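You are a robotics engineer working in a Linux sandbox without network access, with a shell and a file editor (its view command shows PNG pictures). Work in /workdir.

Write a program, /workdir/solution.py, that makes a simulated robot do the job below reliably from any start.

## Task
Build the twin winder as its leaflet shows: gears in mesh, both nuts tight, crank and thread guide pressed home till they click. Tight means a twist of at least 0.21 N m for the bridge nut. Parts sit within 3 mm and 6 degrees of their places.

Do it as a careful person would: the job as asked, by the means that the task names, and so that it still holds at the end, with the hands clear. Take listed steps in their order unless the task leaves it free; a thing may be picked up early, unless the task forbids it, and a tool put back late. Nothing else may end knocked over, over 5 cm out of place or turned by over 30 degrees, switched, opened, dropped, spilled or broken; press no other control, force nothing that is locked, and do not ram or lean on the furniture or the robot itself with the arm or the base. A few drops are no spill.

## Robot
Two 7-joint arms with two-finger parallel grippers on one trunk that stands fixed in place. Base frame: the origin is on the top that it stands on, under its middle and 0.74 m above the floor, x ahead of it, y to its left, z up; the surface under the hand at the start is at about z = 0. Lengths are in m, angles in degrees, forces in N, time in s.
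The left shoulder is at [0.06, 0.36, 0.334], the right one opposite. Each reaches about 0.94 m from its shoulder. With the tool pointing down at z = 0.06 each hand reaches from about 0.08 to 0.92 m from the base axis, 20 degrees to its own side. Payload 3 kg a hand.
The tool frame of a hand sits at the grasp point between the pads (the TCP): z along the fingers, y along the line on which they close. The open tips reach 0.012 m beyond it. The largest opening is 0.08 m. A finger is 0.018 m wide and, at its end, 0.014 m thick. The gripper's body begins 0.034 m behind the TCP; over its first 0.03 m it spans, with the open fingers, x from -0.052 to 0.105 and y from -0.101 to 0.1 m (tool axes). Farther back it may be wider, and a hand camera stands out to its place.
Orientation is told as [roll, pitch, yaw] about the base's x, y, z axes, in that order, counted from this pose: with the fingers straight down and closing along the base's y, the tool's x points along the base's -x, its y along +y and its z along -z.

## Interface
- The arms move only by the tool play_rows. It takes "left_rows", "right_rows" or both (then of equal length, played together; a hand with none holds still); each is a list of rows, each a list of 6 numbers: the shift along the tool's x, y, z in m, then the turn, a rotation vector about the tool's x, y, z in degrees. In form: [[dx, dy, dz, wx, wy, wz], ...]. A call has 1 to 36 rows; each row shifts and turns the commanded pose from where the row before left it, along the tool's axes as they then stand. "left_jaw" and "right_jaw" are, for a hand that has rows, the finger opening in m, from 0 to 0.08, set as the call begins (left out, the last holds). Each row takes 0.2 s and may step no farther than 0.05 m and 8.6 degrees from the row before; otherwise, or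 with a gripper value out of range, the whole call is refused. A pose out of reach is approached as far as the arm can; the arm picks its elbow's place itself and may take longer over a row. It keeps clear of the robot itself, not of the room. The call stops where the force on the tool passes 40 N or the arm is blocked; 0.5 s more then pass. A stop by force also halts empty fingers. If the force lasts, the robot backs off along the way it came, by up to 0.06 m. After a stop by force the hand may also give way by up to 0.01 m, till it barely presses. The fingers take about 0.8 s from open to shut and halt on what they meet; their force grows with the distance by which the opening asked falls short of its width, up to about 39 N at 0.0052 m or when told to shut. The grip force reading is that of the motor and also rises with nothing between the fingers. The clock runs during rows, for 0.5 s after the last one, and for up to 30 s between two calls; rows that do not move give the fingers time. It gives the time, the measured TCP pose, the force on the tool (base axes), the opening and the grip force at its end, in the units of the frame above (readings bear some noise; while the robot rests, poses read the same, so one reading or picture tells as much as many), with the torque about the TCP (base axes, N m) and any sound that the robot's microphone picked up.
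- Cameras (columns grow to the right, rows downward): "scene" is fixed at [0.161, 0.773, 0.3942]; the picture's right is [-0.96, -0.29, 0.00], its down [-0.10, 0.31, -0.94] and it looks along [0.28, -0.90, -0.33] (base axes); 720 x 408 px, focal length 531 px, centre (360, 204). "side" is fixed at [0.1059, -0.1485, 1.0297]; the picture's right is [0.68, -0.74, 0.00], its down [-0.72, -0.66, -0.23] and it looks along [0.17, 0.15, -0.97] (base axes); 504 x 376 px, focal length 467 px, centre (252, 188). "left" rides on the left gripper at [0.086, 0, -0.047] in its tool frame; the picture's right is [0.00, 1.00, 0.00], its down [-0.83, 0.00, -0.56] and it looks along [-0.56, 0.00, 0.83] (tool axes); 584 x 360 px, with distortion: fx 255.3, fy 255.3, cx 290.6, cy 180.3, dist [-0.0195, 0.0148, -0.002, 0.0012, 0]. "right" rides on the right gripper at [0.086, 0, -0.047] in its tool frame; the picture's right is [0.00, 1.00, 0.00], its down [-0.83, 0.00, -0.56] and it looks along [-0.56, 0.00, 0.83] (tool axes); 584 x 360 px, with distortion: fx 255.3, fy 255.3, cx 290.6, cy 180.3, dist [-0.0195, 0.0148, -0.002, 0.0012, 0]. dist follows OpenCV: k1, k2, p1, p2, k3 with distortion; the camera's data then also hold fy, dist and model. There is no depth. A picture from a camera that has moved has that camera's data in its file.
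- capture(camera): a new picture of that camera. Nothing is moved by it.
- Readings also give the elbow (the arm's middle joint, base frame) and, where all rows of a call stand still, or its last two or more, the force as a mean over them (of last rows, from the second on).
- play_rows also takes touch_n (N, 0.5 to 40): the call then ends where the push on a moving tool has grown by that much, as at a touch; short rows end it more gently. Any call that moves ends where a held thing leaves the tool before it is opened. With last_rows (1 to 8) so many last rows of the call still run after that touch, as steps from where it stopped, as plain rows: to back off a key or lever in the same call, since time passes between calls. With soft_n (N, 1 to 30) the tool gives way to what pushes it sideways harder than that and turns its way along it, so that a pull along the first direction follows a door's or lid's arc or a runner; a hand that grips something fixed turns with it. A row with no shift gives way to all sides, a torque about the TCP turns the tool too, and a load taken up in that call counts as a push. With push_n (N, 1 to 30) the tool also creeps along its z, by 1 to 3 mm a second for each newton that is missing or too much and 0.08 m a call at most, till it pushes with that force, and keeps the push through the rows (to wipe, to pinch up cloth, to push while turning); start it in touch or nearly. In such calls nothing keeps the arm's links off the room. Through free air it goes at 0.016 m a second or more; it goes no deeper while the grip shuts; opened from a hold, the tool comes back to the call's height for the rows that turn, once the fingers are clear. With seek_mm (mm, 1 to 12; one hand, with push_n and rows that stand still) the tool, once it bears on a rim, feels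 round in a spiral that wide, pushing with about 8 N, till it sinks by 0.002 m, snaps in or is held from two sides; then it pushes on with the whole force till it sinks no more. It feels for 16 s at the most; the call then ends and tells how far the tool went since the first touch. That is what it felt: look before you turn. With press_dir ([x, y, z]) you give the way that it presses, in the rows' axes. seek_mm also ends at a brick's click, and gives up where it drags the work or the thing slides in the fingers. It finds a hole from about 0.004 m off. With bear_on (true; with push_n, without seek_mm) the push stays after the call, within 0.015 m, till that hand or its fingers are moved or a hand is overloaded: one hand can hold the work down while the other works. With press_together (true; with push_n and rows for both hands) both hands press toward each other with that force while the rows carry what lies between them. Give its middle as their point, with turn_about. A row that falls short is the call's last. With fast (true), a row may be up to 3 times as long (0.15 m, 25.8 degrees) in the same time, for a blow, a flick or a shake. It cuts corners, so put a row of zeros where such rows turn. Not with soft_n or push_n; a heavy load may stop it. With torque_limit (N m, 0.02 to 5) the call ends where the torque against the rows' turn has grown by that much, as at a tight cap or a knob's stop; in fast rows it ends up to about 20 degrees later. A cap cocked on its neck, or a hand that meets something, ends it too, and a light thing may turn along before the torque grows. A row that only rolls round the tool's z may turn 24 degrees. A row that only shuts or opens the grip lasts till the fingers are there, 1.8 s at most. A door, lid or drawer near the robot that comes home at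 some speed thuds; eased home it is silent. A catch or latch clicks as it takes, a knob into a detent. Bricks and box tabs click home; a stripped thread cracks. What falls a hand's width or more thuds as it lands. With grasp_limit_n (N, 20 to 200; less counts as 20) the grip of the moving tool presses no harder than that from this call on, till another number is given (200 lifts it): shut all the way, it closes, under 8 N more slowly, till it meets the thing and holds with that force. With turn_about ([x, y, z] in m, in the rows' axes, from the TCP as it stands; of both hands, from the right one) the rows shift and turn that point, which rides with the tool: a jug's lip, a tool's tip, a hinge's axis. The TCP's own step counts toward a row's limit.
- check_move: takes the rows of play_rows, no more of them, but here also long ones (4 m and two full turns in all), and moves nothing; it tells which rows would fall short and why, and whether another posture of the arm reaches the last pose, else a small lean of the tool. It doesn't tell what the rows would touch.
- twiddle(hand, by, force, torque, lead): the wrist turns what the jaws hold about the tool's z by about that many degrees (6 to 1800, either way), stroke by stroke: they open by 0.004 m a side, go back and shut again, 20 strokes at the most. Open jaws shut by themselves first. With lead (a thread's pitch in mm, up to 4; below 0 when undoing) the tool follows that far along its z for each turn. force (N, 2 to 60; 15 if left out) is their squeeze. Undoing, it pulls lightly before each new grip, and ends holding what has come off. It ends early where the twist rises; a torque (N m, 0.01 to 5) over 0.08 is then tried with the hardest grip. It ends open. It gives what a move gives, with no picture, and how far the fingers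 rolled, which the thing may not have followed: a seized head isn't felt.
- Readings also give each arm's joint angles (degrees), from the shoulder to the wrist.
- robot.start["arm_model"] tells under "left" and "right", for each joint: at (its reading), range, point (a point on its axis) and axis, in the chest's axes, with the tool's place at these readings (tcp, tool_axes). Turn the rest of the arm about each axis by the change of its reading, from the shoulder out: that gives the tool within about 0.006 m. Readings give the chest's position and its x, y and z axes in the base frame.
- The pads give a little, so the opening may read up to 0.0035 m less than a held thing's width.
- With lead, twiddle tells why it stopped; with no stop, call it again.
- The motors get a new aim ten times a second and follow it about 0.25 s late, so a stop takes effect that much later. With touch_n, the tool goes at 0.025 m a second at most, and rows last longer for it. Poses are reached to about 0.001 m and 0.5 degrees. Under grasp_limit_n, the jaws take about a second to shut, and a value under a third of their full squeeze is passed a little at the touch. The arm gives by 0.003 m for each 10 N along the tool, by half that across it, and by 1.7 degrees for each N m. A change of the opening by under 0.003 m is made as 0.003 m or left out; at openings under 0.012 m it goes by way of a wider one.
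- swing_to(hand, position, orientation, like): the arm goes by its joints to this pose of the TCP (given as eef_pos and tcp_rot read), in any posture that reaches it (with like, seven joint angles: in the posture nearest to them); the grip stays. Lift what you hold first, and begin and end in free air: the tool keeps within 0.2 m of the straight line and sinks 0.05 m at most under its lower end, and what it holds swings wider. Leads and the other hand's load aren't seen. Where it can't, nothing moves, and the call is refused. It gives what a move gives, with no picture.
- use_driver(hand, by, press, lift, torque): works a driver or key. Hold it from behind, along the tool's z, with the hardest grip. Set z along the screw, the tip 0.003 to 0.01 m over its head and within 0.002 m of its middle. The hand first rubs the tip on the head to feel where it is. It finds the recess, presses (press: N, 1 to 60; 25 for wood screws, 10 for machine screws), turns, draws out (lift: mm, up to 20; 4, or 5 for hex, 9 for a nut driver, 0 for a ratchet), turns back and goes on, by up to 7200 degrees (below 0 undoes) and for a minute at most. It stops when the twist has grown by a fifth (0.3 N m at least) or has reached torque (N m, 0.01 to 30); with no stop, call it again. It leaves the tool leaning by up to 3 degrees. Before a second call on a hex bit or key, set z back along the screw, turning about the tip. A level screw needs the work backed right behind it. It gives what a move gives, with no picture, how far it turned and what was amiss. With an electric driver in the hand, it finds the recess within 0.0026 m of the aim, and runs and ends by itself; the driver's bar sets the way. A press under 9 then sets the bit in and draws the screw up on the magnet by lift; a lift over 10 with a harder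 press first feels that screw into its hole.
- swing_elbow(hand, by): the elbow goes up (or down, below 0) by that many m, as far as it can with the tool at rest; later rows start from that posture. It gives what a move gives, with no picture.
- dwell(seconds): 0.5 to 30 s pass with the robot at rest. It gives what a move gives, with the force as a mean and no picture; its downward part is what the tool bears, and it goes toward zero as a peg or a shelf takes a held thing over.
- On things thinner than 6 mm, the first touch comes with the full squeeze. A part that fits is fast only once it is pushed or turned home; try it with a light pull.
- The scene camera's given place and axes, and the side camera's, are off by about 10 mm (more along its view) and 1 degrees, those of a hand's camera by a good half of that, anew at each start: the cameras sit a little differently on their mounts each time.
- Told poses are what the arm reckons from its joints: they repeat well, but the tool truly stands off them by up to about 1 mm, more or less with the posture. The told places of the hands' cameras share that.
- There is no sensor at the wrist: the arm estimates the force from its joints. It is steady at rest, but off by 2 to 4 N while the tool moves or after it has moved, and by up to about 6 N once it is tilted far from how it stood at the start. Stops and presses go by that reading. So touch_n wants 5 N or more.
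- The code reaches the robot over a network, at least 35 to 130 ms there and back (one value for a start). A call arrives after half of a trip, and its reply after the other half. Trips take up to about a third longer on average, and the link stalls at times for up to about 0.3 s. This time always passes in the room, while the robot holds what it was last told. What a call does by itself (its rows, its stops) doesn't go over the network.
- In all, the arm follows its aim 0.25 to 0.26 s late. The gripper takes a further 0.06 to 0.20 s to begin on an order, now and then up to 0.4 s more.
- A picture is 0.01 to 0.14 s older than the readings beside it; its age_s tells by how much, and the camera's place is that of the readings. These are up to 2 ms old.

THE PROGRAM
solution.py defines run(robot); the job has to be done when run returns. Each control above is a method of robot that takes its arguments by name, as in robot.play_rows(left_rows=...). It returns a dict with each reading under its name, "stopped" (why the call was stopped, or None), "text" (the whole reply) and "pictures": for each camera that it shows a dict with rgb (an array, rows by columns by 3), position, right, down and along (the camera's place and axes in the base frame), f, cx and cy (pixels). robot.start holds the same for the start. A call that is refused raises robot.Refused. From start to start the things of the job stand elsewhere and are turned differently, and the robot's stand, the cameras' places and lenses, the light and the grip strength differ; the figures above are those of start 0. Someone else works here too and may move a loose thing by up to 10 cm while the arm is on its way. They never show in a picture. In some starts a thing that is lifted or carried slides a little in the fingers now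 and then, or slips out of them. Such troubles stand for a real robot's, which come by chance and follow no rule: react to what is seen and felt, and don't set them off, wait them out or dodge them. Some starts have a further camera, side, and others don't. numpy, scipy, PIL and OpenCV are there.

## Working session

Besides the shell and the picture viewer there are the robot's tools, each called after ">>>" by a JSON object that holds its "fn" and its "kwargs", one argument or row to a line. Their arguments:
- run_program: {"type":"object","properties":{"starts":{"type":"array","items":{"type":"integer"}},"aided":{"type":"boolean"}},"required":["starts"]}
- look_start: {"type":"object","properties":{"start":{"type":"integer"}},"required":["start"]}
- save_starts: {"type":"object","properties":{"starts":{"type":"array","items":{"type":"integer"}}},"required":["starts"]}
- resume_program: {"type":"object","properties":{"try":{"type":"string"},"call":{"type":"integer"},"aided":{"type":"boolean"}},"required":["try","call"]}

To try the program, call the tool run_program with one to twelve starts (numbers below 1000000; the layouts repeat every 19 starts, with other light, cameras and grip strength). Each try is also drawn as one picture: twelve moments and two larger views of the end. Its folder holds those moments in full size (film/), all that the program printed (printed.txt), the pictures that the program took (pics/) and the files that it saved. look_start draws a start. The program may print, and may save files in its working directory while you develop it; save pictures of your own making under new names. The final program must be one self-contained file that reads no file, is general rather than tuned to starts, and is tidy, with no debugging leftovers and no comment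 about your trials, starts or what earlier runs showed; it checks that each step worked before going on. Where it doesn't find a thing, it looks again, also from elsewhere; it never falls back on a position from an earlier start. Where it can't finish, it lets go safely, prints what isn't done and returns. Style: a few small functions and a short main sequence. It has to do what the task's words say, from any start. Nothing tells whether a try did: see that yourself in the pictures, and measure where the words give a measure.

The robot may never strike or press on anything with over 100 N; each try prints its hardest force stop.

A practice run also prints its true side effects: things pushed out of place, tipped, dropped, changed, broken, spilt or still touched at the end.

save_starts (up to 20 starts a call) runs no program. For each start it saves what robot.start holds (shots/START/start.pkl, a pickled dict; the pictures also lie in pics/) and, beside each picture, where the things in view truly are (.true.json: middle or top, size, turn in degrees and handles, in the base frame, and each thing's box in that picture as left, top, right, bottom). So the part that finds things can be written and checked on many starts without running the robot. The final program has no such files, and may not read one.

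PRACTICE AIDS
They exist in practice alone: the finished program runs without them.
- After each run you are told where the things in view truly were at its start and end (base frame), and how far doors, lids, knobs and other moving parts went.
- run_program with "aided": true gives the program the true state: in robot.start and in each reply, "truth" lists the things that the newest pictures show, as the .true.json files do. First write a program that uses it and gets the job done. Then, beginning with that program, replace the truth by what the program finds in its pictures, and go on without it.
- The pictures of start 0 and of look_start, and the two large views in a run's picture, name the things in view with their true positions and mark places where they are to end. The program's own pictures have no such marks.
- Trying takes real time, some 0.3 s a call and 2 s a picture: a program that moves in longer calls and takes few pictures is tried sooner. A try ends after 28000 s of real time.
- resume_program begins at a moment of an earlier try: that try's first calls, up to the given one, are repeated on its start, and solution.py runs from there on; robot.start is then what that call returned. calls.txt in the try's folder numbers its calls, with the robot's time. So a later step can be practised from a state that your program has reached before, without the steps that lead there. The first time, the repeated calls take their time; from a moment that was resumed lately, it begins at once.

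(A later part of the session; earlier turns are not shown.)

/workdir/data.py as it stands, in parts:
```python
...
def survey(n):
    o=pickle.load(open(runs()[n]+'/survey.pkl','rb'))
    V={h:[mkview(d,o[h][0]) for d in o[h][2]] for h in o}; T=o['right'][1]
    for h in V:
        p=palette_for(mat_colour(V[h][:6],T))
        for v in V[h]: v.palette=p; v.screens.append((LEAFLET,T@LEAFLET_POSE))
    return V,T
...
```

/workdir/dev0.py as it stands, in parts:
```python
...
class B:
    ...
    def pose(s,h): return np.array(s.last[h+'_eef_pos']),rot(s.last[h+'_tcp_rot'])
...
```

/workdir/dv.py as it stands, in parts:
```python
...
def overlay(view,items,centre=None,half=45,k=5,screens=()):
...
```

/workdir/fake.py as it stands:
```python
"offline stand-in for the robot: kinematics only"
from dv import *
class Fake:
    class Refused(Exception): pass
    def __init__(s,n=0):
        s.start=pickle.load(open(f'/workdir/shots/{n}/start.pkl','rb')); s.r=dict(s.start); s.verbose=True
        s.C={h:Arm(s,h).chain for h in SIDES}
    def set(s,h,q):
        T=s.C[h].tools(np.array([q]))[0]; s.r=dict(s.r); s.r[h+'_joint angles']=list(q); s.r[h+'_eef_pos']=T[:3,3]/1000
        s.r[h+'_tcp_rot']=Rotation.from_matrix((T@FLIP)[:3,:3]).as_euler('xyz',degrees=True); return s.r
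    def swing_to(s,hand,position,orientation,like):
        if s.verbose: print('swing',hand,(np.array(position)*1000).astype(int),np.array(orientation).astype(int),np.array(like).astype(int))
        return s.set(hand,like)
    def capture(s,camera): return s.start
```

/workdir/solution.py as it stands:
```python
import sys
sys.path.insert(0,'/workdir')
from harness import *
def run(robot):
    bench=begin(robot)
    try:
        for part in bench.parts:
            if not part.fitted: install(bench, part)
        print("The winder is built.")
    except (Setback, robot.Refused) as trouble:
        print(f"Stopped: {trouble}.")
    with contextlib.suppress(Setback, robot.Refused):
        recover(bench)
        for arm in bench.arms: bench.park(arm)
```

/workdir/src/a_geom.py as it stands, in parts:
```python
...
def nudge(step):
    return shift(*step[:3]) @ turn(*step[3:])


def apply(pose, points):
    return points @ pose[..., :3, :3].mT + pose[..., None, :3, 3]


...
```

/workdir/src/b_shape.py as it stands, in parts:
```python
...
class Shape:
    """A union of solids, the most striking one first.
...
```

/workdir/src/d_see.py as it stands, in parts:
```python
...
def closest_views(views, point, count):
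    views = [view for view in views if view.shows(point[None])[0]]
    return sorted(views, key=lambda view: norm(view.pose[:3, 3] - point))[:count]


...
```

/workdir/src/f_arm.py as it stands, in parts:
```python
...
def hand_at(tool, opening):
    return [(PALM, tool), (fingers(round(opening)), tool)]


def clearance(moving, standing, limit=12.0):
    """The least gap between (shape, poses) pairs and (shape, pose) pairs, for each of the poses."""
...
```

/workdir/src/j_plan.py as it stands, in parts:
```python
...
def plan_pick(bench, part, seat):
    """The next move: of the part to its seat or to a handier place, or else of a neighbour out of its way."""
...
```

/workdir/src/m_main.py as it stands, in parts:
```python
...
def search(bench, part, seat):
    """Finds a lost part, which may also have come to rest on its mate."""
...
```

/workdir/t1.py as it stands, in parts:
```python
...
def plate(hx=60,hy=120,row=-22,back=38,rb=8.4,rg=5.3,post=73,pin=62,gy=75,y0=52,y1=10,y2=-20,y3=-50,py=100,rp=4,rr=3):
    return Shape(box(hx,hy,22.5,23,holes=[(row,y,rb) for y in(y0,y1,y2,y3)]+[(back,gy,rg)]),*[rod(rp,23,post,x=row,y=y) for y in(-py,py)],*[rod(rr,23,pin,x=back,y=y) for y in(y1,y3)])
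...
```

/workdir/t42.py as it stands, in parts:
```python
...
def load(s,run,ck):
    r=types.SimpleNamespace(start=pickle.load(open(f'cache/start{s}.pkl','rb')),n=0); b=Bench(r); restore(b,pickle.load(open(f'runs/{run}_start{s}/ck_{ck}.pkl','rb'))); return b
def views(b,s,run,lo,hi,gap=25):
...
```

```bash
cd /workdir && python3 - <<'E'
import re,glob,numpy as np
np.set_printoptions(precision=1,suppress=True)
V=lambda l:np.array(re.search(r'\[([^\]]*)\]',l)[1].split(),float)
for f in sorted(glob.glob('runs/034*/log.txt')):
    L=[l for l in open(f) if 'capture' not in l]; out=[]; p0=None
    for i,l in enumerate(L):
        if 'twidd' in l:
            if p0 is None: p0=V(L[i-1]); out=[l.split()[4]]
            m=re.search(r'limit at (\d+)',l); d=V(l)-p0
            out.append(f"{d[0]:.1f},{d[1]:.1f}"+(f'!{m[1]}' if m else 'T' if 'torque asked' in l else ''))
        if 'CHECKP' in l and p0 is not None: print(f[14:-8],' '.join(out)); p0=None
E
./lg 49 034 | grep -A14 "#418 " | cut -c1-200
```

```text
36 r 0.7,0.9 0.0,0.9 0.1,0.9 -0.2,0.4 -0.2,0.7T -0.1,0.8T
36 l -0.8,0.5 -1.1,0.4 -1.1,0.9 -0.8,0.9 -0.9,0.8T 0.1,0.5T
39 l -0.2,1.0 -0.1,0.4 -0.4,0.5 -0.3,1.2 -0.3,1.4T -0.5,0.9!49 -0.4,1.1!40 -0.5,0.6!45 -0.4,0.7!40 -0.8,1.1!46 -0.8,0.7!82 -1.0,0.8!40 -0.6,1.5T
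39 l -0.5,1.4 -1.4,1.3 -1.1,1.0 -1.2,1.3 -1.1,1.3T -0.5,1.2T
40 l 0.1,-0.1 -0.6,0.0 -0.8,0.3 -1.0,0.1 -1.1,0.4T -1.2,0.3T
40 l -1.1,0.6 -1.1,0.8 -1.1,0.4 -1.2,0.5 -0.6,0.8T 0.1,0.8T
41 l -0.3,0.7 -0.8,0.8 -0.9,0.8 -1.2,1.3 -0.9,1.2T -0.4,-0.3T
41 l -0.6,0.7 -0.7,0.4 -0.9,1.0 -1.2,0.8 -0.7,0.8T 0.3,0.7T
42 l -0.6,0.6 -0.1,0.6 -0.6,0.4 -0.5,1.2 -0.7,0.5T -0.5,0.0T
42 l 0.1,1.1 0.3,1.1 0.3,0.8 -0.1,0.9 -0.4,1.2T 0.1,1.2T
43 l 0.1,-0.2 0.3,1.0 -0.2,0.0 0.2,0.5 -0.9,-0.1T 1.0,0.9T
43 l -0.6,0.7 -1.1,0.5 -1.5,0.9 -1.0,0.6 -1.1,0.8T -0.2,0.4T
44 l -0.5,0.0 -0.8,-0.1 -0.3,0.4 -1.1,0.1 -1.4,-0.6T -1.0,-0.4T
44 l -1.3,0.5 -1.2,0.4 -1.3,0.5 -1.5,0.5 -1.7,0.5T -0.6,0.4T
45 l 0.4,0.0 0.0,-0.1 0.0,-0.6 0.0,0.0 -0.1,0.2T 0.2,-0.5T
45 l -1.8,-1.0 -1.3,-0.4 -1.1,-0.5 -1.7,0.0 -2.1,0.1T -0.5,-0.2T
46 l -0.5,0.1 -0.8,0.2 -0.4,0.2 -0.7,0.5 -1.0,0.0T -0.3,1.4!61 -0.8,0.2!60 -1.0,0.1!58 -0.6,1.0!57 -0.8,0.6T
46 l -1.0,0.6 -0.5,1.2 -1.3,1.2 -1.6,0.6 -1.1,0.9T -0.6,0.9T
47 l 0.0,1.2 0.0,0.6 0.2,0.2 0.2,0.7 0.2,0.4T -0.1,0.0T
47 l -1.0,0.7 -1.2,1.1 -1.5,1.0 -0.9,0.8 -1.1,0.9T -0.7,0.7T
49 l -1.5,0.7 -1.6,0.3 -1.3,0.7 -1.9,1.1 -1.6,1.3T -1.8,1.4!50 -0.3,1.7T
49 l -1.2,1.1 -1.0,0.7 -0.9,0.4 -0.9,0.8 -1.5,0.8T -0.2,0.8T
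 #418 t972.1 w2132 twidd l {by: 480, force: 40, lead: 1.25, torque: 0.26} [267.2 30.6 85.3] F [-1.3, 1.3, 3.2] gap 28.3 | stopped: the force on the tool passed its limit at 50 N (the readings are from
 #419 t973.4 w2135 play_ l {touch_n: 9, left_jaw: 0.042} [268.1 29.8 85.2] F [-0.4, -0.1, 0.6] gap 42.0 
 #420 t986.1 w2176 twidd l {by: 480, force: 40, lead: 1.25, torque: 0.26} [268.7 30.9 85.2] F [-0.7, 0.1, 0.3] gap 44.2 | fingers rolled: 1.0 | strokes: 2 | stopped: the twist at the wrist rose to the
 #421 t988.3 w2177 play_ l {left_jaw: 0.038} [267.9 29.7 83.3] F [0.1, -0.3, 0.9] gap 38.2 
 #422 t989.7 w2183 play_ l {left_jaw: 0.0} [267.1 30. 83.1] F [-2.0, 0.6, 1.1] gap 28.5 
 #423 t996.2 w2214 play_ l [267.4 30.7 82.5] F [-2.8, 2.1, 2.1] gap 28.8 
 #424 t998.5 w2222 play_ l {left_jaw: 0.038} [267.4 30.7 82.4] F [0.0, -1.6, 1.1] gap 37.7 
 #425 t1000.1 w2223 play_ l [267.1 30.5 174.6] F [-0.5, -0.2, 1.0] gap 37.7 
 #426 t1005.5 w2227 swing l [268.7 30. 174.3] F [-0.5, -1.1, 1.1] gap 37.7 
 #427 t1007.3 w2228 play_ l {left_jaw: 0.013} [268.6 29.4 112.4] F [0.6, -0.6, 2.7] gap 12.7 
 #428 t1011.9 w2235 play_ l {touch_n: 8} [268.4 30. 91. ] F [-0.4, -0.8, 1.8] gap 12.7 | STOP 20: touch
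 pressed 0.2 
 #429 t1013.4 w2238 play_ l [268. 29.6 175.1] F [-0.8, -0.3, 0.3] gap 12.7 
== CHECKPOINT 429 nut
plan nut [ 415. -275. 9.] 0 seat 0 1.1 left slant 0 0 at [-0. 0. 16.] 43 [ 46 42 19 80 -15 58 54]
```

```bash
cd /workdir && cat nutlib.py; ls -d runs/02[7-9]* runs/03[0-2]*; for d in runs/03[0-2]*; do echo "## $d"; tail -32 $d/printed.txt | cut -c1-190; done | head -90
```

```text
from harness import *
def truth(r):
    t=r.get('truth'); t=t['things'] if isinstance(t,dict) else t
    d={x['name']:x for x in sorted(t,key=lambda x:x['centre'][2])}
    return d['bridge nut']['yaw'],d.get('bridge bar',{'yaw':-90})['yaw'],d['bridge nut']['centre'][2]
def tq(arm,n=4):
    o=[]
    for i in range(n):
        r=arm.robot._r.dwell(seconds=.5); arm.robot.n+=1; o.append(r[arm.side+'_wrist_torque'][2])
    return o
runs/027_start33
runs/028_start33
runs/029_start33
runs/030_start33
runs/031_start33
runs/032_start33
## runs/030_start33
## runs/031_start33
## runs/032_start33
```

```bash
cd /workdir && for d in runs/03[1-2]*; do echo "## $d"; cat $d/solution.py | tail -n +3; grep -v "^    #" $d/log.txt | tr -s ' ' | tail -22 | cut -c1-170; done | head -120
```

```text
## runs/031_start33
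from nutlib import *
def run(robot):
    b=begin(robot,('027_start33',82)); arm=b.arms[0]
    seat=b.plate@b.parts[11].place
    tool=seat@shift(z=18)@FLIP
    for by,t in ((480,.05),(60,.1),(60,.15),(60,.21),(60,.26),(60,.32),(60,.32),(60,.4),(60,.5),(60,.7),(60,1)):
        arm.move(tool @ turn(z=yaw_of(inv(tool) @ arm.tool)), step=3, touch_n=9, jaw=42)
        arm.read(arm.robot.twiddle(hand=arm.side, by=by, force=22, lead=1.25, torque=t))
        log('TR',truth(b.robot.capture(camera='left')))
    withdraw(arm)
TR (-108.0, -90.0, 0.072)
TR (-169.0, -90.0, 0.072)
TR (176.0, -90.0, 0.072)
TR (173.0, -90.0, 0.072)
TR (170.0, -90.0, 0.072)
TR (170.0, -90.0, 0.072)
TR (169.0, -90.0, 0.072)
TR (169.0, -90.0, 0.072)
TR (169.0, -90.0, 0.072)
TR (168.0, -90.0, 0.072)
TR (168.0, -90.0, 0.072)
## runs/032_start33
from nutlib import *
def run(robot):
    b=begin(robot,('027_start33',82)); arm=b.arms[0]
    seat=b.plate@b.parts[11].place
    tool=seat@shift(z=21)@FLIP; tool=tool@turn(z=yaw_of(inv(tool)@arm.tool))
    arm.move(tool, step=3, touch_n=9, jaw=42)
    arm.read(arm.robot.twiddle(hand=arm.side, by=480, force=40, lead=1.25, torque=.26))
    log('TR',truth(b.robot.capture(camera='left')),arm.joints)
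    tool=tool@turn(z=-120)
    for h,rate in ((21,8),(17,8),(14,8),(14,2),(14,8),(17,2),(14,1)):
        t=shift(z=h-21)@tool
        arm.move(t,step=5,jaw=38)
        arm.move(t,jaw=0,wait=2); log('grip',arm.reply['left_gripper_force'],arm.gap)
        lim=.3
        while (d:=yaw_of(inv(t)@arm.tool))<70 and lim<1:
            r=b.robot.play_rows(left_rows=[[0,0,0,0,0,rate]]*min(36,int((80-d)/rate)),torque_limit=lim); arm.read(r)
            log('TR',h,rate,round(lim,2),bool(r['stopped']),round(yaw_of(inv(t)@arm.tool),1),r['left_wrist_torque'][2],truth(b.robot.capture(camera='left')))
            if r['stopped']: lim+=.1
        arm.move(arm.aim,jaw=38)
    withdraw(arm)
grip 39.0 28.8
TR 14 2 0.3 True 5.3 -0.23 (159.0, -90.0, 0.072)
TR 14 2 0.4 True 6.1 0.01 (159.0, -90.0, 0.072)
TR 14 2 0.5 True 6.8 0.04 (159.0, -90.0, 0.072)
TR 14 2 0.6 True 8.1 0.17 (159.0, -90.0, 0.072)
TR 14 2 0.7 False 78.1 0.45 (157.0, -90.0, 0.072)
grip 38.6 29.0
TR 14 8 0.3 True 8.2 0.07 (156.0, -90.0, 0.072)
TR 14 8 0.4 True 10.3 0.09 (156.0, -90.0, 0.072)
TR 14 8 0.5 False 73.9 0.45 (156.0, -90.0, 0.072)
grip 38.8 28.8
TR 17 2 0.3 True 10.1 -0.05 (156.0, -90.0, 0.072)
TR 17 2 0.4 True 11.0 0.0 (156.0, -90.0, 0.072)
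TR 17 2 0.5 True 11.5 0.1 (155.0, -90.0, 0.072)
TR 17 2 0.6 True 14.0 -0.05 (155.0, -90.0, 0.072)
TR 17 2 0.7 False 79.4 0.44 (154.0, -90.0, 0.072)
grip 39.1 29.0
TR 14 1 0.3 True 11.4 0.05 (153.0, -90.0, 0.072)
TR 14 1 0.4 True 12.7 0.07 (153.0, -90.0, 0.072)
TR 14 1 0.5 True 13.8 0.09 (153.0, -90.0, 0.072)
TR 14 1 0.6 False 49.2 0.59 (151.0, -90.0, 0.072)
TR 14 1 0.6 False 79.1 0.53 (150.0, -90.0, 0.072)
```

```bash
cd /workdir && cat runs/0{1,2,3}*/log.txt | grep twidd | sed -E 's/.*gap [0-9.]+//; s/[-0-9.]+/N/g' | sort | uniq -c; for s in 39 43; do echo "## $s"; ./lg $s 034 | grep -B9 -A1 "SETBACK.*did not close" | grep -v swing| cut -c1-170; ./lg $s 034 | grep -A40 "SETBACK.*did not close" | grep "^found\|^plan" | head -2; done; for s in 46 47; do echo "## $s"; ./lg $s 034 | awk '/CHECKPOINT/{n++} n>=18' | grep "^plan\|SETBACK\|locate\|^found\|touch_n: 9" | cut -c1-170; done
```

```text
     49  fingers rolled: N | strokes: N
    148  fingers rolled: N | strokes: N N
      1  fingers rolled: N | strokes: N | stopped: the grip shut on nothing
     12  fingers rolled: N | strokes: N | stopped: the twist at the wrist rose to the torque asked for
     46  fingers rolled: N | strokes: N | stopped: the twist at the wrist rose to the torque asked for N
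     11  head pan, tilt: [N, N] | fingers rolled: N | strokes: N N
      3  head pan, tilt: [N, N] | fingers rolled: N | strokes: N | stopped: the twist at the wrist rose to the torque asked for N
     16  | fingers rolled: N | strokes: N
     61  | fingers rolled: N | strokes: N N
      2  | fingers rolled: N | strokes: N | stopped: the grip shut on nothing
      2  | fingers rolled: N | strokes: N | stopped: the twist at the wrist rose to the torque asked for
     23  | fingers rolled: N | strokes: N | stopped: the twist at the wrist rose to the torque asked for N
     12  | stopped: the force on the tool passed its limit at N N (the readings are from after the stop)| fingers rolled: N | strokes: N N
## 39
 #356 t871.9 w2213 play_ l [267.7 29.6 175. ] F [-0.4, 1.9, -0.5] gap 13.0 
== CHECKPOINT 356 nut
plan nut [ 433. -243. 9.] 0 seat 0 1.0 left slant 0 0 at [-0. 0. 16.] 43 [58 37 0 87 0 55 48]
 #359 t880.0 w2226 play_ l {left_jaw: 0.0434} [ 432.9 -243.6 62.3] F [-1.0, 2.1, -0.8] gap 42.8 
 locate 0.52 [-0.1 0.5 0.01] [-0. -0. 0.]
 #361 t882.5 w2229 play_ l {touch_n: 9} [ 432.9 -243.3 24.5] F [0.6, 2.2, 0.4] gap 42.8 
 #362 t884.0 w2230 play_ l {left_jaw: 0.0} [ 432.9 -243.3 24.5] F [0.6, 2.2, 0.4] gap 0.0 
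 #363 t885.6 w2232 play_ l {left_jaw: 0.0434} [ 432.9 -243.3 24.4] F [0.6, 2.2, 0.4] gap 43.9 
SETBACK the fingers did not close on the nut
 #364 t887.8 w2234 play_ l [ 432.8 -243.1 174. ] F [-1.0, 1.8, -0.8] gap 43.9 
found nut [ 376.41 -185.62 9.09 0. 0. 0.01] 0.8564910639688881
plan nut [ 376. -186. 9.] 0 seat 0 0.8 left slant 0 0 at [-0. 0. 16.] 43 [ 59 24 0 108 0 46 15]
## 43
== CHECKPOINT 290 bar
plan nut [ 256. -300. 9.] 0 seat 0 1.4 left slant 0 0 at [ 0. 0. 16.] 43 [ 56 35 19 92 -14 53 -55]
 #294 t594.8 w1343 play_ l {left_jaw: 0.0434} [ 255.7 -301. 63.1] F [0.6, -1.6, 1.9] gap 43.4 
 locate 0.52 [0.01 0.39 0. ] [-0. 0. -0.]
 #296 t597.3 w1346 play_ l {touch_n: 9} [ 255.5 -300.1 24.7] F [-0.6, -1.1, 0.6] gap 43.4 
 #297 t598.9 w1348 play_ l {left_jaw: 0.0} [ 255.5 -300. 24.7] F [-0.5, -1.1, 0.7] gap 0.0 
 #298 t600.7 w1351 play_ l {left_jaw: 0.0434} [ 255.4 -300. 24.7] F [-0.5, -1.1, 0.6] gap 43.0 
SETBACK the fingers did not close on the nut
 #299 t602.9 w1354 play_ l [ 255.6 -299.8 174.8] F [-0.3, -1.9, 0.6] gap 43.0 
found nut [ 351.92 -315.18 9.1 0. 0. -0. ] 0.8672528395581356
plan nut [ 352. -315. 9.] 0 seat 0 1.6 left slant 7 7 at [ 0. 0. 16.] 43 [ 45 42 25 85 -15 50 -34]
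## 46
plan crank [ 432. -313. 18.] 91 air 0 8.6 left slant 9 89 at [31. 8. 13.] 34 [ 39 41 24 87 -15 45 -190]
 locate 0.68 [-0.27 1.28 0.31] [-1.05 -0.69 1.4 ]
 #618 t1497.2 w3268 play_ l {touch_n: 9} [ 437.8 -276.8 39. ] F [1.4, -1.0, 0.5] gap 33.8 | STOP 8: touch
SETBACK the fingers did not get round the crank
found crank [ 432.25 -312.64 19.46 59.55 80.28 76.02] 0.7039231395745126
plan crank [ 432. -313. 19.] 90 air 0 9.7 right slant 26 89 at [32. 8. 13.] 34 [ 12 -7 10 153 -36 44 -52]
 locate 0.71 [ 0.34 -0.2 0.15] [-0.33 -1.23 1.29]
 #640 t1549.2 w3323 play_ r {touch_n: 9} [ 437.7 -271.9 40.2] F [0.1, -1.1, 0.8] gap 34.6 | STOP 7: touch
SETBACK the fingers did not get round the crank
found crank [ 432.67 -312.51 18.72 59.76 79.12 76.67] 0.7477123005583433
plan crank [ 433. -313. 19.] 89 air 0 8.3 left slant 10 90 at [31. 8. 14.] 34 [ 57 37 1 90 3 41 -20]
 locate 0.67 [-0.56 -0.38 0.25] [ 1.34 -0.03 -0.56]
 #661 t1597.2 w3371 play_ l {touch_n: 9} [ 438. -276. 39.3] F [1.4, 0.1, 1.4] gap 33.8 | STOP 7: touch
SETBACK the fingers did not get round the crank
found crank [ 432.44 -312.57 19.44 59.8 79.32 77. ] 0.6954186086680587
plan crank [ 432. -313. 19.] 89 air 0 9.9 right slant 23 112 at [13. 8. 10.] 61 [ 73 -6 -50 149 135 -16 -130]
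 locate 0.7 [-0.48 0.45 -0.49] [ 0.58 0.26 -0.99]
 #683 t1651.4 w3426 play_ r {touch_n: 9} [ 438.8 -296. 26.8] F [-2.8, -1.1, 9.2] gap 61.6 
 locate 0.67 [-0.16 -0.27 -0.27] [ 0. -2.3 -0.39]
 #697 t1675.9 w3461 play_ l {touch_n: 9} [348.3 8.7 204.7] F [0.8, -1.3, 1.7] gap 29.9 
## 47
plan crank [ 516. -307. 8.] 49 seat 0 6.1 left slant 42 7 at [14. 2. 16.] 61 [ 39 59 43 69 -85 70 -79]
 locate 0.67 [-0.16 -1.08 -1.41] [3.88 4.03 4.77]
SETBACK there is no room for the fingers at the crank
plan crank [ 514. -307. 7.] 53 seat 0 9.3 right slant 38 14 at [14. 5. 17.] 61 [-104 47 89 157 -123 29 -97]
 locate 0.75 [ 0.4 -0.29 0.24] [ 1.8 0.43 -0.54]
 #497 t1311.3 w3222 play_ r {touch_n: 9} [ 505.9 -321.6 20.1] F [-1.6, -3.2, -3.3] gap 61.5 
```

```bash
cd /workdir && python3 -c "
import cv2,numpy as np
a=[cv2.imread(f'runs/034_start46/m{n}.jpg')[220:620,380:800] for n in (617,639,660)]
cv2.imwrite('v/a.png',cv2.resize(np.hstack(a),None,fx=1.2,fy=1.2))"; ./lg 46 034 | grep -B3 "#618 \|#640 " | cut -c1-150;  cat runs/0{25,26,34}*/log.txt | grep -A8 "^plan crank" | grep "^plan\|SETB" | tr -s ' ' | sed 's/\] [0-9]* \[[^]]*\]$/]/' | cut -c6-90
```

```text
 #614 t1492.1 w3261 swing l [ 438.2 -273.1 175.6] F [2.2, -0.7, -0.6] gap 12.7 
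 #616 t1494.9 w3264 play_ l {left_jaw: 0.034} [ 437. -273.5 62.6] F [2.5, -0.5, 0.5] gap 33.8 
 locate 0.68 [-0.27 1.28 0.31] [-1.05 -0.69 1.4 ]
 #618 t1497.2 w3268 play_ l {touch_n: 9} [ 437.8 -276.8 39. ] F [1.4, -1.0, 0.5] gap 33.8 | STOP 8: touch
--
 #636 t1544.4 w3316 swing r [ 434.6 -261.9 174.6] F [-0.4, -0.7, 0.3] gap 17.4 
 #638 t1547.2 w3319 play_ r {right_jaw: 0.034} [ 434.4 -261.7 58.2] F [0.6, -0.7, 0.6] gap 34.6 
 locate 0.71 [ 0.34 -0.2 0.15] [-0.33 -1.23 1.29]
 #640 t1549.2 w3323 play_ r {touch_n: 9} [ 437.7 -271.9 40.2] F [0.1, -1.1, 0.8] gap 34.6 | STOP 7: touch
crank [ 412. -360. 19.] 85 air 0 6.6 right slant 4 89 at [30. 8. 14.]
crank [ 449. -322. 21.] 94 mat 0 17.3 left slant 15 15 at [-3. 5. 5.]
crank [ 279. -256. 19.] 91 air 0 5.8 left slant 11 89 at [31. 8. 13.]
crank [ 251. -283. 19.] 90 air 0 5.3 left slant 9 89 at [31. 8. 13.]
crank [ 252. -283. 18.] 92 air 0 5.2 left slant 9 90 at [31. 8. 13.]
crank [ 403. -363. 21.] 98 air 0 7.9 right slant 8 89 at [31. 9. 13.]
crank [353. 292. 19.] 89 air 0 5.5 right slant 4 89 at [31. 6. 14.]
CK the crank is not in the fingers
crank [443. 267. 19.] 89 mat 0 15.7 right slant 2 2 at [-0. 6. 6.]
crank [330. 276. 19.] 90 air 0 5.7 right slant 4 89 at [30. 6. 13.]
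crank [354. 301. 19.] 90 air 0 5.5 right slant 3 90 at [31. 6. 13.]
crank [ 543. -297. 10.] 92 air 0 9.0 right slant 23 89 at [30. -8. 13.]
CK the right arm found no way
crank [ 543. -297. 10.] 92 air 0 13.0 right slant 23 89 at [30. -8. 13.]
CK the right arm found no way
crank [ 543. -297. 10.] 92 mat 0 15.9 right slant 2 2 at [ 0. -6. 5.]
crank [ 577. -320. 0.] 0 seat 0 1.0 right slant 0 0 at [ 0. 0. 14.]
crank [ 517. -266. 9.] 89 air 0 5.1 left slant 6 89 at [33. 5. 14.]
crank [ 319. -226. 19.] 89 air 0 5.2 left slant 11 89 at [31. 8. 14.]
crank [ 321. -225. 19.] 90 air 0 6.5 left slant 4 90 at [31. 6. 13.]
crank [ 458. -317. 19.] 90 air 0 5.7 right slant 4 90 at [31. 8. 13.]
crank [ 380. -343. 14.] 116 air 0 8.2 left slant 8 120 at [14. 7. 7.]
crank [ 314. -145. 19.] 90 air 0 4.8 left slant 10 89 at [31. 8. 13.]
crank [ 433. -313. 20.] 92 air 0 12.9 left slant 14 105 at [13. 9. 10.]
crank [ 517. -307. 8.] 50 seat 0 7.4 left slant 42 7 at [13. 4. 17.]
crank [ 428. -335. 18.] 91 air 0 7.4 right slant 9 90 at [31. 8. 13.]
crank [ 384. -395. 14.] 116 air 0 10.0 right slant 7 112 at [14. 7. 8.]
crank [ 368. -447. 11.] 97 air 0 7.2 right slant 7 89 at [31. -8. 13.]
crank [ 394. -246. 19.] 89 air 0 5.7 left slant 11 90 at [31. 8. 14.]
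crank [ 495. -291. 19.] 91 air 0 8.7 right slant 1 89 at [28. 7. 13.]
crank [ 475. -332. 9.] 0 seat 0 1.5 right slant 0 0 at [ 0. -0. 14.]
crank [ 482. -257. 20.] 91 air 0 5.4 left slant 11 89 at [31. 8. 13.]
crank [ 436. -428. 19.] 88 air 0 5.6 right slant 5 89 at [31. 8. 14.]
crank [ 455. -221. 18.] 88 air 0 5.0 left slant 9 89 at [31. 8. 14.]
crank [ 411. -360. 19.] 87 air 0 6.2 right slant 5 89 at [31. 8. 14.]
crank [ 430. -368. 19.] 90 air 0 7.8 right slant 3 89 at [30. 6. 13.]
crank [ 404. -363. 20.] 93 air 0 6.6 left slant 11 90 at [31. 9. 13.]
crank [ 358. -471. 19.] 88 air 0 9.6 right slant 23 112 at [13. 9. 10.]
crank [326. 175. 19.] 90 air 0 4.6 right slant 4 89 at [30. 6. 13.]
crank [ 519. -267. 9.] 85 air 0 5.6 right slant 4 90 at [32. 6. 14.]
crank [ 379. -342. 14.] 116 air 0 8.6 left slant 8 120 at [14. 7. 7.]
crank [ 315. -144. 19.] 90 air 0 4.8 left slant 10 89 at [31. 8. 13.]
crank [ 432. -313. 18.] 91 air 0 8.6 left slant 9 89 at [31. 8. 13.]
CK the fingers did not get round the crank
crank [ 432. -313. 19.] 90 air 0 9.7 right slant 26 89 at [32. 8. 13.]
crank [ 433. -313. 19.] 89 air 0 8.3 left slant 10 90 at [31. 8. 14.]
crank [ 432. -313. 19.] 89 air 0 9.9 right slant 23 112 at [13. 8. 10.]
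crank [ 516. -307. 8.] 49 seat 0 6.1 left slant 42 7 at [14. 2. 16.]
CK there is no room for the fingers at the crank
crank [ 514. -307. 7.] 53 seat 0 9.3 right slant 38 14 at [14. 5. 17.]
crank [ 390. -356. 19.] 88 mat 0 16.3 left slant 3 3 at [-0. 6. 6.]
crank [ 259. -248. 19.] 89 air 0 5.7 left slant 11 90 at [31. 8. 14.]
```

View /workdir/v/a.png

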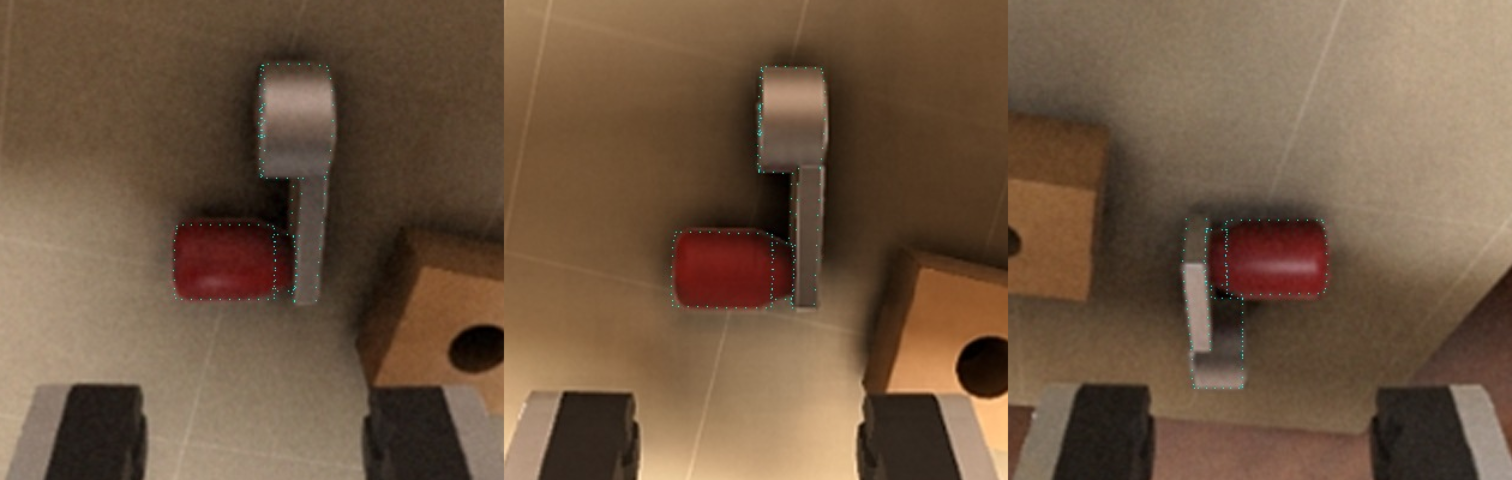

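```bash
cd /workdir && export OMP_NUM_THREADS=1 OPENBLAS_NUM_THREADS=1 && cat data.py | head -20; cat > t44.py <<'E'
from data import *
ims=[]
for n in (46,40,43,45):
    V,T=survey(n); V=V['left']+V['right']; p=apply(T,np.array([[50,-255,20.]]))[0]
    ims.append(np.hstack([overlay(v,[(Shape(box(16, 16, MAT_TOP, 25, x=50, y=-255),spacing=3),T)],p,32,4) for v in closest_views(V,p,3)]+[overlay(v,[(HOLDERS,T)],q,32,4) for q in apply(T,np.array([[105,245,20.],[-105,245,20.]])) for v in closest_views(V,q,1)]))
cv2.imwrite('v/a.png',np.vstack(ims)[...,::-1])
E
python3 t44.py
```

```text
from dv import *
import os
def runs(): return {int(d.split('start')[1]):d for d in sorted(glob.glob('/workdir/runs/0*')) if os.path.exists(d+'/survey.pkl')}
def mkview(d,E):
    v=View.__new__(View); v.rgb=d['rgb']; v.lens=d['lens']; v.told=d['told']; v.size=v.rgb.shape[1::-1]
    v.log=np.log(cv2.GaussianBlur(v.rgb.astype(np.float32),(0,0),0.6)+40); v.pose=v.told@E
    v.screens=list(zip([fingers(80),TRUNK,FOOT,FOOT,PALM,fingers(80)],d['screens'])); return v
def survey(n):
    o=pickle.load(open(runs()[n]+'/survey.pkl','rb'))
    V={h:[mkview(d,o[h][0]) for d in o[h][2]] for h in o}; T=o['right'][1]
    for h in V:
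        p=palette_for(mat_colour(V[h][:6],T))
        for v in V[h]: v.palette=p; v.screens.append((LEAFLET,T@LEAFLET_POSE))
    return V,T
def truth(n):
    best=[]
    for f in glob.glob(f'/workdir/shots/{n%19}/pics/*.true.json'):
        for t in json.load(open(f))['things']:
            if not any(b['centre']==t['centre'] for b in best): best.append(t)
    K={'brass bush':'bush','spacer tube':'spacer','bridge bar':'bar','bridge nut':'nut'}
```

View /workdir/v/a.png

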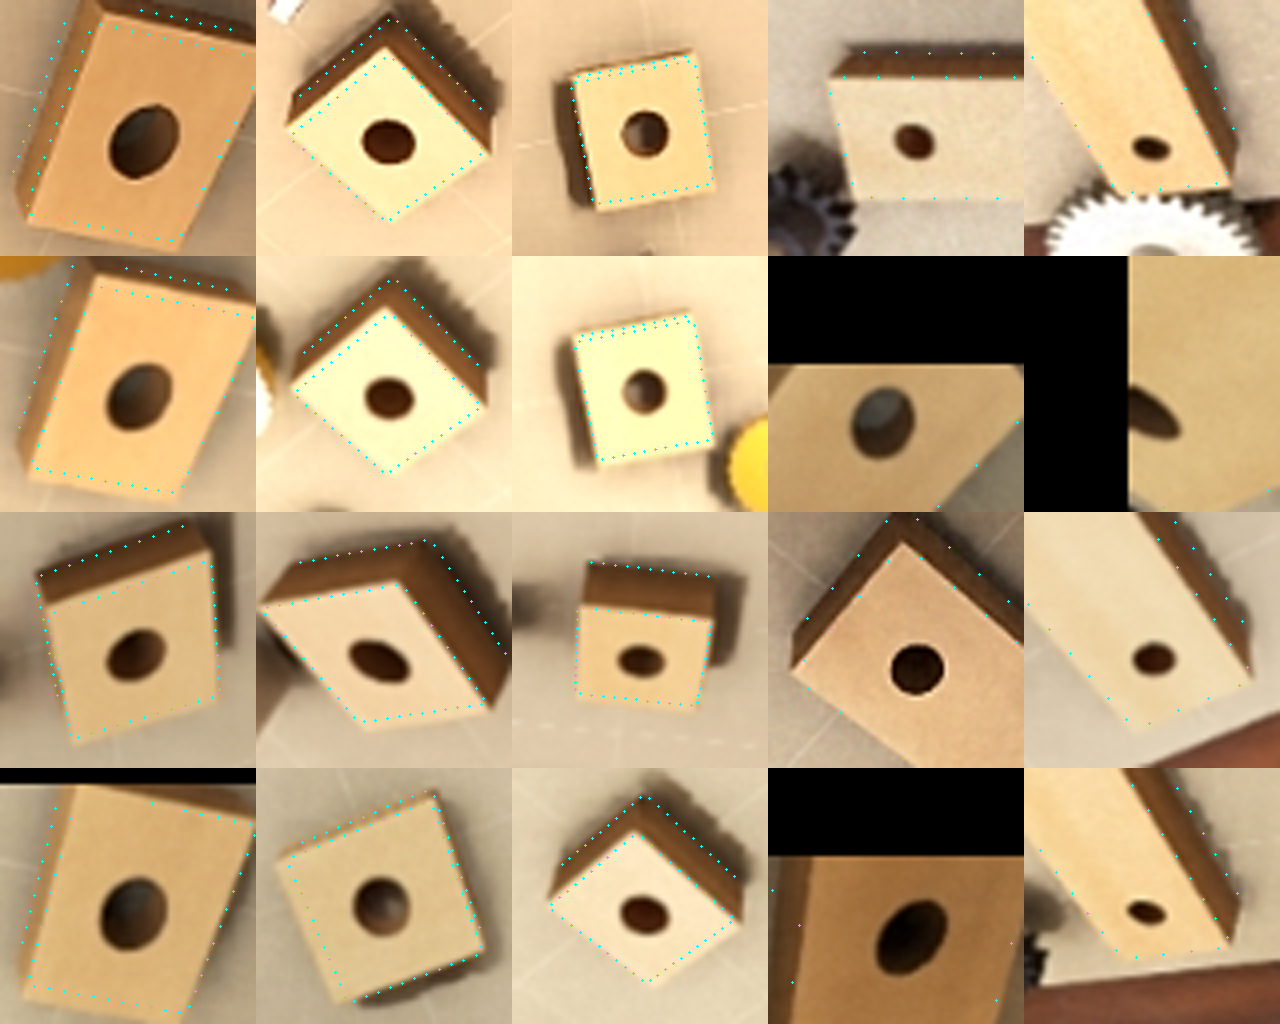

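```bash
cd /workdir && export OMP_NUM_THREADS=1 OPENBLAS_NUM_THREADS=1 && ./lg 46 034 | grep CHECKP | tail -3; cat > t45.py <<'E'
from t42 import *
ck=sorted(int(re.search(r'ck_(\d+)',f)[1]) for f in glob.glob('runs/034_start46/ck_*'))[-2]
b=load(46,'034',ck); p=b.parts[-1]; p.pose=nudge([432.67,-312.51,18.72,59.76,79.12,76.67])
part,arm,g,j,goal=plan_pick(b,p,b.plate@p.place); tool=p.pose@g.tool
print(clearance(hand_at(tool[None],g.opening),[(HOLDERS,b.plate)]))
c=np.array([(x,s*y,12) for x in (-9,9) for y in (17,31.5) for s in (-1,1)]); print(apply(inv(b.plate)@tool,c)-[50,-255,0])
E
python3 t45.py
```

```text
== CHECKPOINT 595 red bobbin
== CHECKPOINT 613 green bobbin
== CHECKPOINT 717 crank
plan crank [ 433. -313.   19.] 89 air 0 7.6 left slant 25 89 at [32.  8. 14.] 34 [  30   37   29  103  -20   19 -188]
[1.02]
[[ 65.15   3.81  10.39]
 [ 32.    -3.73   9.98]
 [ 79.28   7.03  10.57]
 [ 17.86  -6.94   9.8 ]
 [ 68.65 -12.03  18.18]
 [ 35.5  -19.58  17.76]
 [ 82.79  -8.82  18.36]
 [ 21.37 -22.79  17.59]]
```

```bash
cd /workdir && export OMP_NUM_THREADS=1 OPENBLAS_NUM_THREADS=1 && cat >> t45.py <<'E'
V=[v for v in views(b,46,'034',660,780) if v.pose[2,3]<135 and v.pose[1,3]<-150][:3]
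p.pose
H=Shape(box(16, 16, MAT_TOP, 25, x=50, y=-255),spacing=2)
cv2.imwrite('v/a.png',np.hstack([overlay(v,[(H,b.plate),(p.shape,p.pose)],(425,-280,20),80,3) for v in V])[...,::-1])
print(P(b.plate))
E
python3 t45.py | tail -1
```

```text
[339.99 -20.1    0.     0.     0.    -0.07]
```

View /workdir/v/a.png

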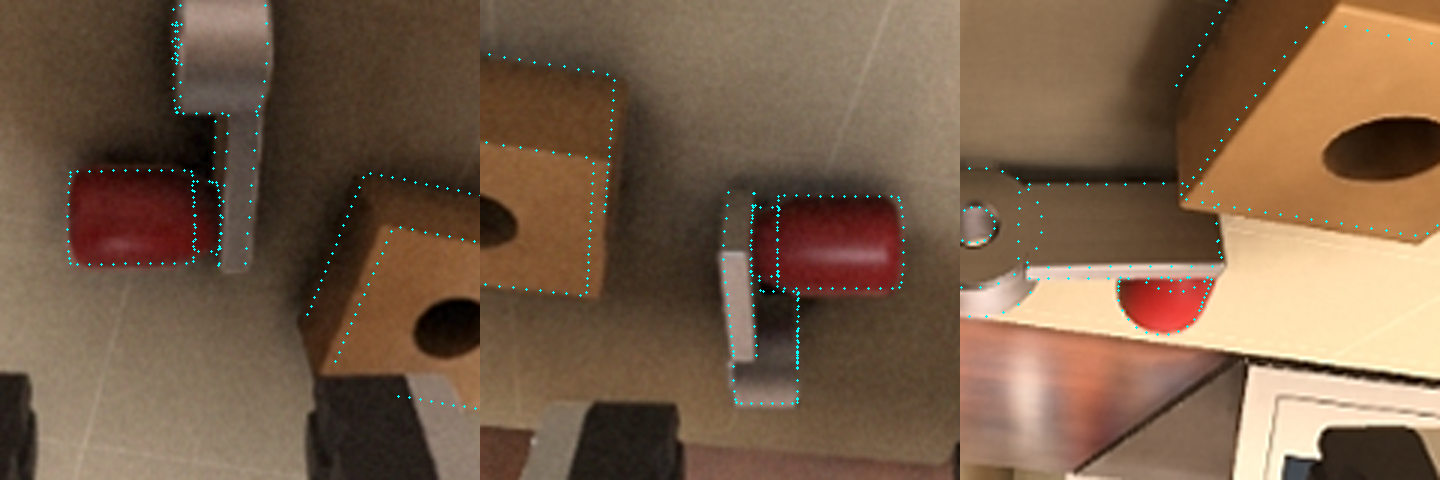

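```bash
cd /workdir && ./lg 35 034 | awk '/CHECKPOINT/{n++} n>=10' | awk '!/swing/{s=0} /swing/{s++} s<3' | cut -c1-190 | head -48; grep -h -i "slip" runs/0{25,26,34}*/log.txt | sort | uniq -c | sort -rn | cut -c1-200 | head -20
```

```text
== CHECKPOINT 297 spacer
plan bar [415. -70. 19.] 0 seat 0 5.0 left slant 13 12 at [ -1. -20. 13.] 46 [ 61 13 -8 128 -16 31 -21]
 #298 t579.5 w1315 swing l [406.5 -89.5 175.4] F [-1.2, 0.8, 0.0] gap 13.2 
 #300 t582.2 w1319 play_ l {left_jaw: 0.046} [406.9 -89.5 68.6] F [-0.3, 1.5, 1.0] gap 46.2 
 locate 0.81 [-0.19 -0.44 0.03] [-0.02 -0. 0.05]
 #302 t584.9 w1322 play_ l {touch_n: 9} [414.7 -90.3 30.9] F [-0.9, 1.3, 0.5] gap 46.2 
 #303 t586.5 w1329 play_ l {left_jaw: 0.0} [414.8 -90.4 30.9] F [-0.5, 1.1, 0.7] gap 32.4 
 #304 t588.4 w1334 play_ l [414.9 -89.6 158.8] F [0.1, 1.8, -1.2] gap 0.0 STOP 8: the held thing left the tool
SETBACK the bar has slipped
 #305 t589.8 w1335 play_ l [402.5 -89.8 211.9] F [-0.4, 1.6, 0.1] gap 0.0 
 #306 t592.7 w1340 swing l [450.8 -76.2 173.6] F [-0.2, 1.2, 1.4] gap 0.0 
 #308 t595.1 w1344 swing l [421.8 -52.2 173.7] F [-0.3, 0.5, 1.4] gap 0.0 
on mate 0.22 [-0.27 0.05 7.08] 6
found bar [415.76 -72.55 19.54 0.04 -0.01 1.09] 0.8281515962225929
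plan bar [416. -73. 20.] 0 seat 0 14.1 left slant 19 19 at [-1. 31. 13.] 46 [ 48 6 0 145 0 8 -42]
 #318 t616.5 w1376 swing l [406.3 -31.9 174.9] F [-0.2, 0.4, -0.5] gap 0.0 
 #320 t619.2 w1379 play_ l {left_jaw: 0.046} [406.9 -32.1 67.8] F [-1.5, 2.3, -0.2] gap 46.0 
 locate 0.75 [-0.45 0.37 0.06] [-0.02 0. -0.1 ]
 #322 t621.8 w1384 play_ l {touch_n: 9} [414.5 -40.9 32. ] F [-0.4, 2.6, 1.4] gap 46.0 
 #323 t623.2 w1391 play_ l {left_jaw: 0.0} [414.4 -40.8 31.9] F [-0.2, 2.9, 1.5] gap 32.0 
 #324 t624.9 w1395 play_ l [414.1 -40.8 136.9] F [-0.3, 0.7, -1.5] gap 0.0 STOP 6: the held thing left the tool
SETBACK the bar has slipped
 #325 t626.3 w1397 play_ l [401.7 -27.1 189. ] F [-1.6, 0.6, -0.6] gap 0.0 
 #326 t628.8 w1401 swing l [449.8 -27.6 173.5] F [-0.5, 1.0, 0.0] gap 0.0 
 #328 t631.3 w1404 swing l [421.4 -3.7 173.4] F [0.7, 0.1, 2.1] gap 0.0 
on mate 0.2 [0.97 0.88 8.96] 4
found bar [423.55 -69.98 19.63 0.01 -0.01 0.61] 0.7948923813611677
SETBACK the bar is out of reach
 #338 t660.8 w1450 swing l [458.6 -57. 173.9] F [-1.1, 0.2, 1.0] gap 0.0 
 #340 t663.3 w1454 swing l [430.4 -32.5 173.4] F [-0.8, 0.5, -0.2] gap 0.0 
on mate 0.19 [0. 0.7 5. ] 5
found bar [423.19 -70.14 19.61 -0.02 0. 0.65] 0.8164762686032304
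SETBACK the bar is out of reach
 #350 t692.6 w1494 swing l [458.5 -57. 173.3] F [-1.9, 1.6, 0.4] gap 0.0 
 #352 t695.0 w1497 swing l [430.6 -32.9 173.7] F [0.2, -0.4, 0.7] gap 0.0 
on mate 0.2 [0.32 0.12 7.37] 5
found bar [423.3 -70.26 19.6 0.03 0. 0.61] 0.8194833672859534
SETBACK the bar is out of reach
 #362 t723.9 w1539 swing l [459.1 -56.5 173.5] F [0.2, 1.6, 1.8] gap 0.0 
 #364 t726.3 w1542 swing l [430.2 -33. 173.5] F [-1.1, -1.5, 0.1] gap 0.0 
on mate 0.19 [0.01 0.1 7.44] 5
found bar [423.32 -70.12 19.46 0.03 0.01 0.59] 0.8175995850118329
SETBACK the bar is out of reach
 #374 t755.8 w1581 swing l [459.2 -56.8 173.2] F [-0.4, -0.4, 0.4] gap 0.0 
 #376 t758.3 w1584 swing l [429.7 -33.3 173.3] F [0.4, -0.2, 0.6] gap 0.0 
on mate 0.2 [0.19 0.62 4.49] 5
found bar [423.34 -70.14 19.5 0.04 0.01 0.59] 0.812699851011278
SETBACK the bar is out of reach
      5 SETBACK the nut has slipped
      2 SETBACK the spacer has slipped
      2 SETBACK the crank has slipped
      2 SETBACK the bar has slipped
      1 SETBACK the red reel has slipped
      1 SETBACK the guide has slipped
      1 SETBACK the bush has slipped
```

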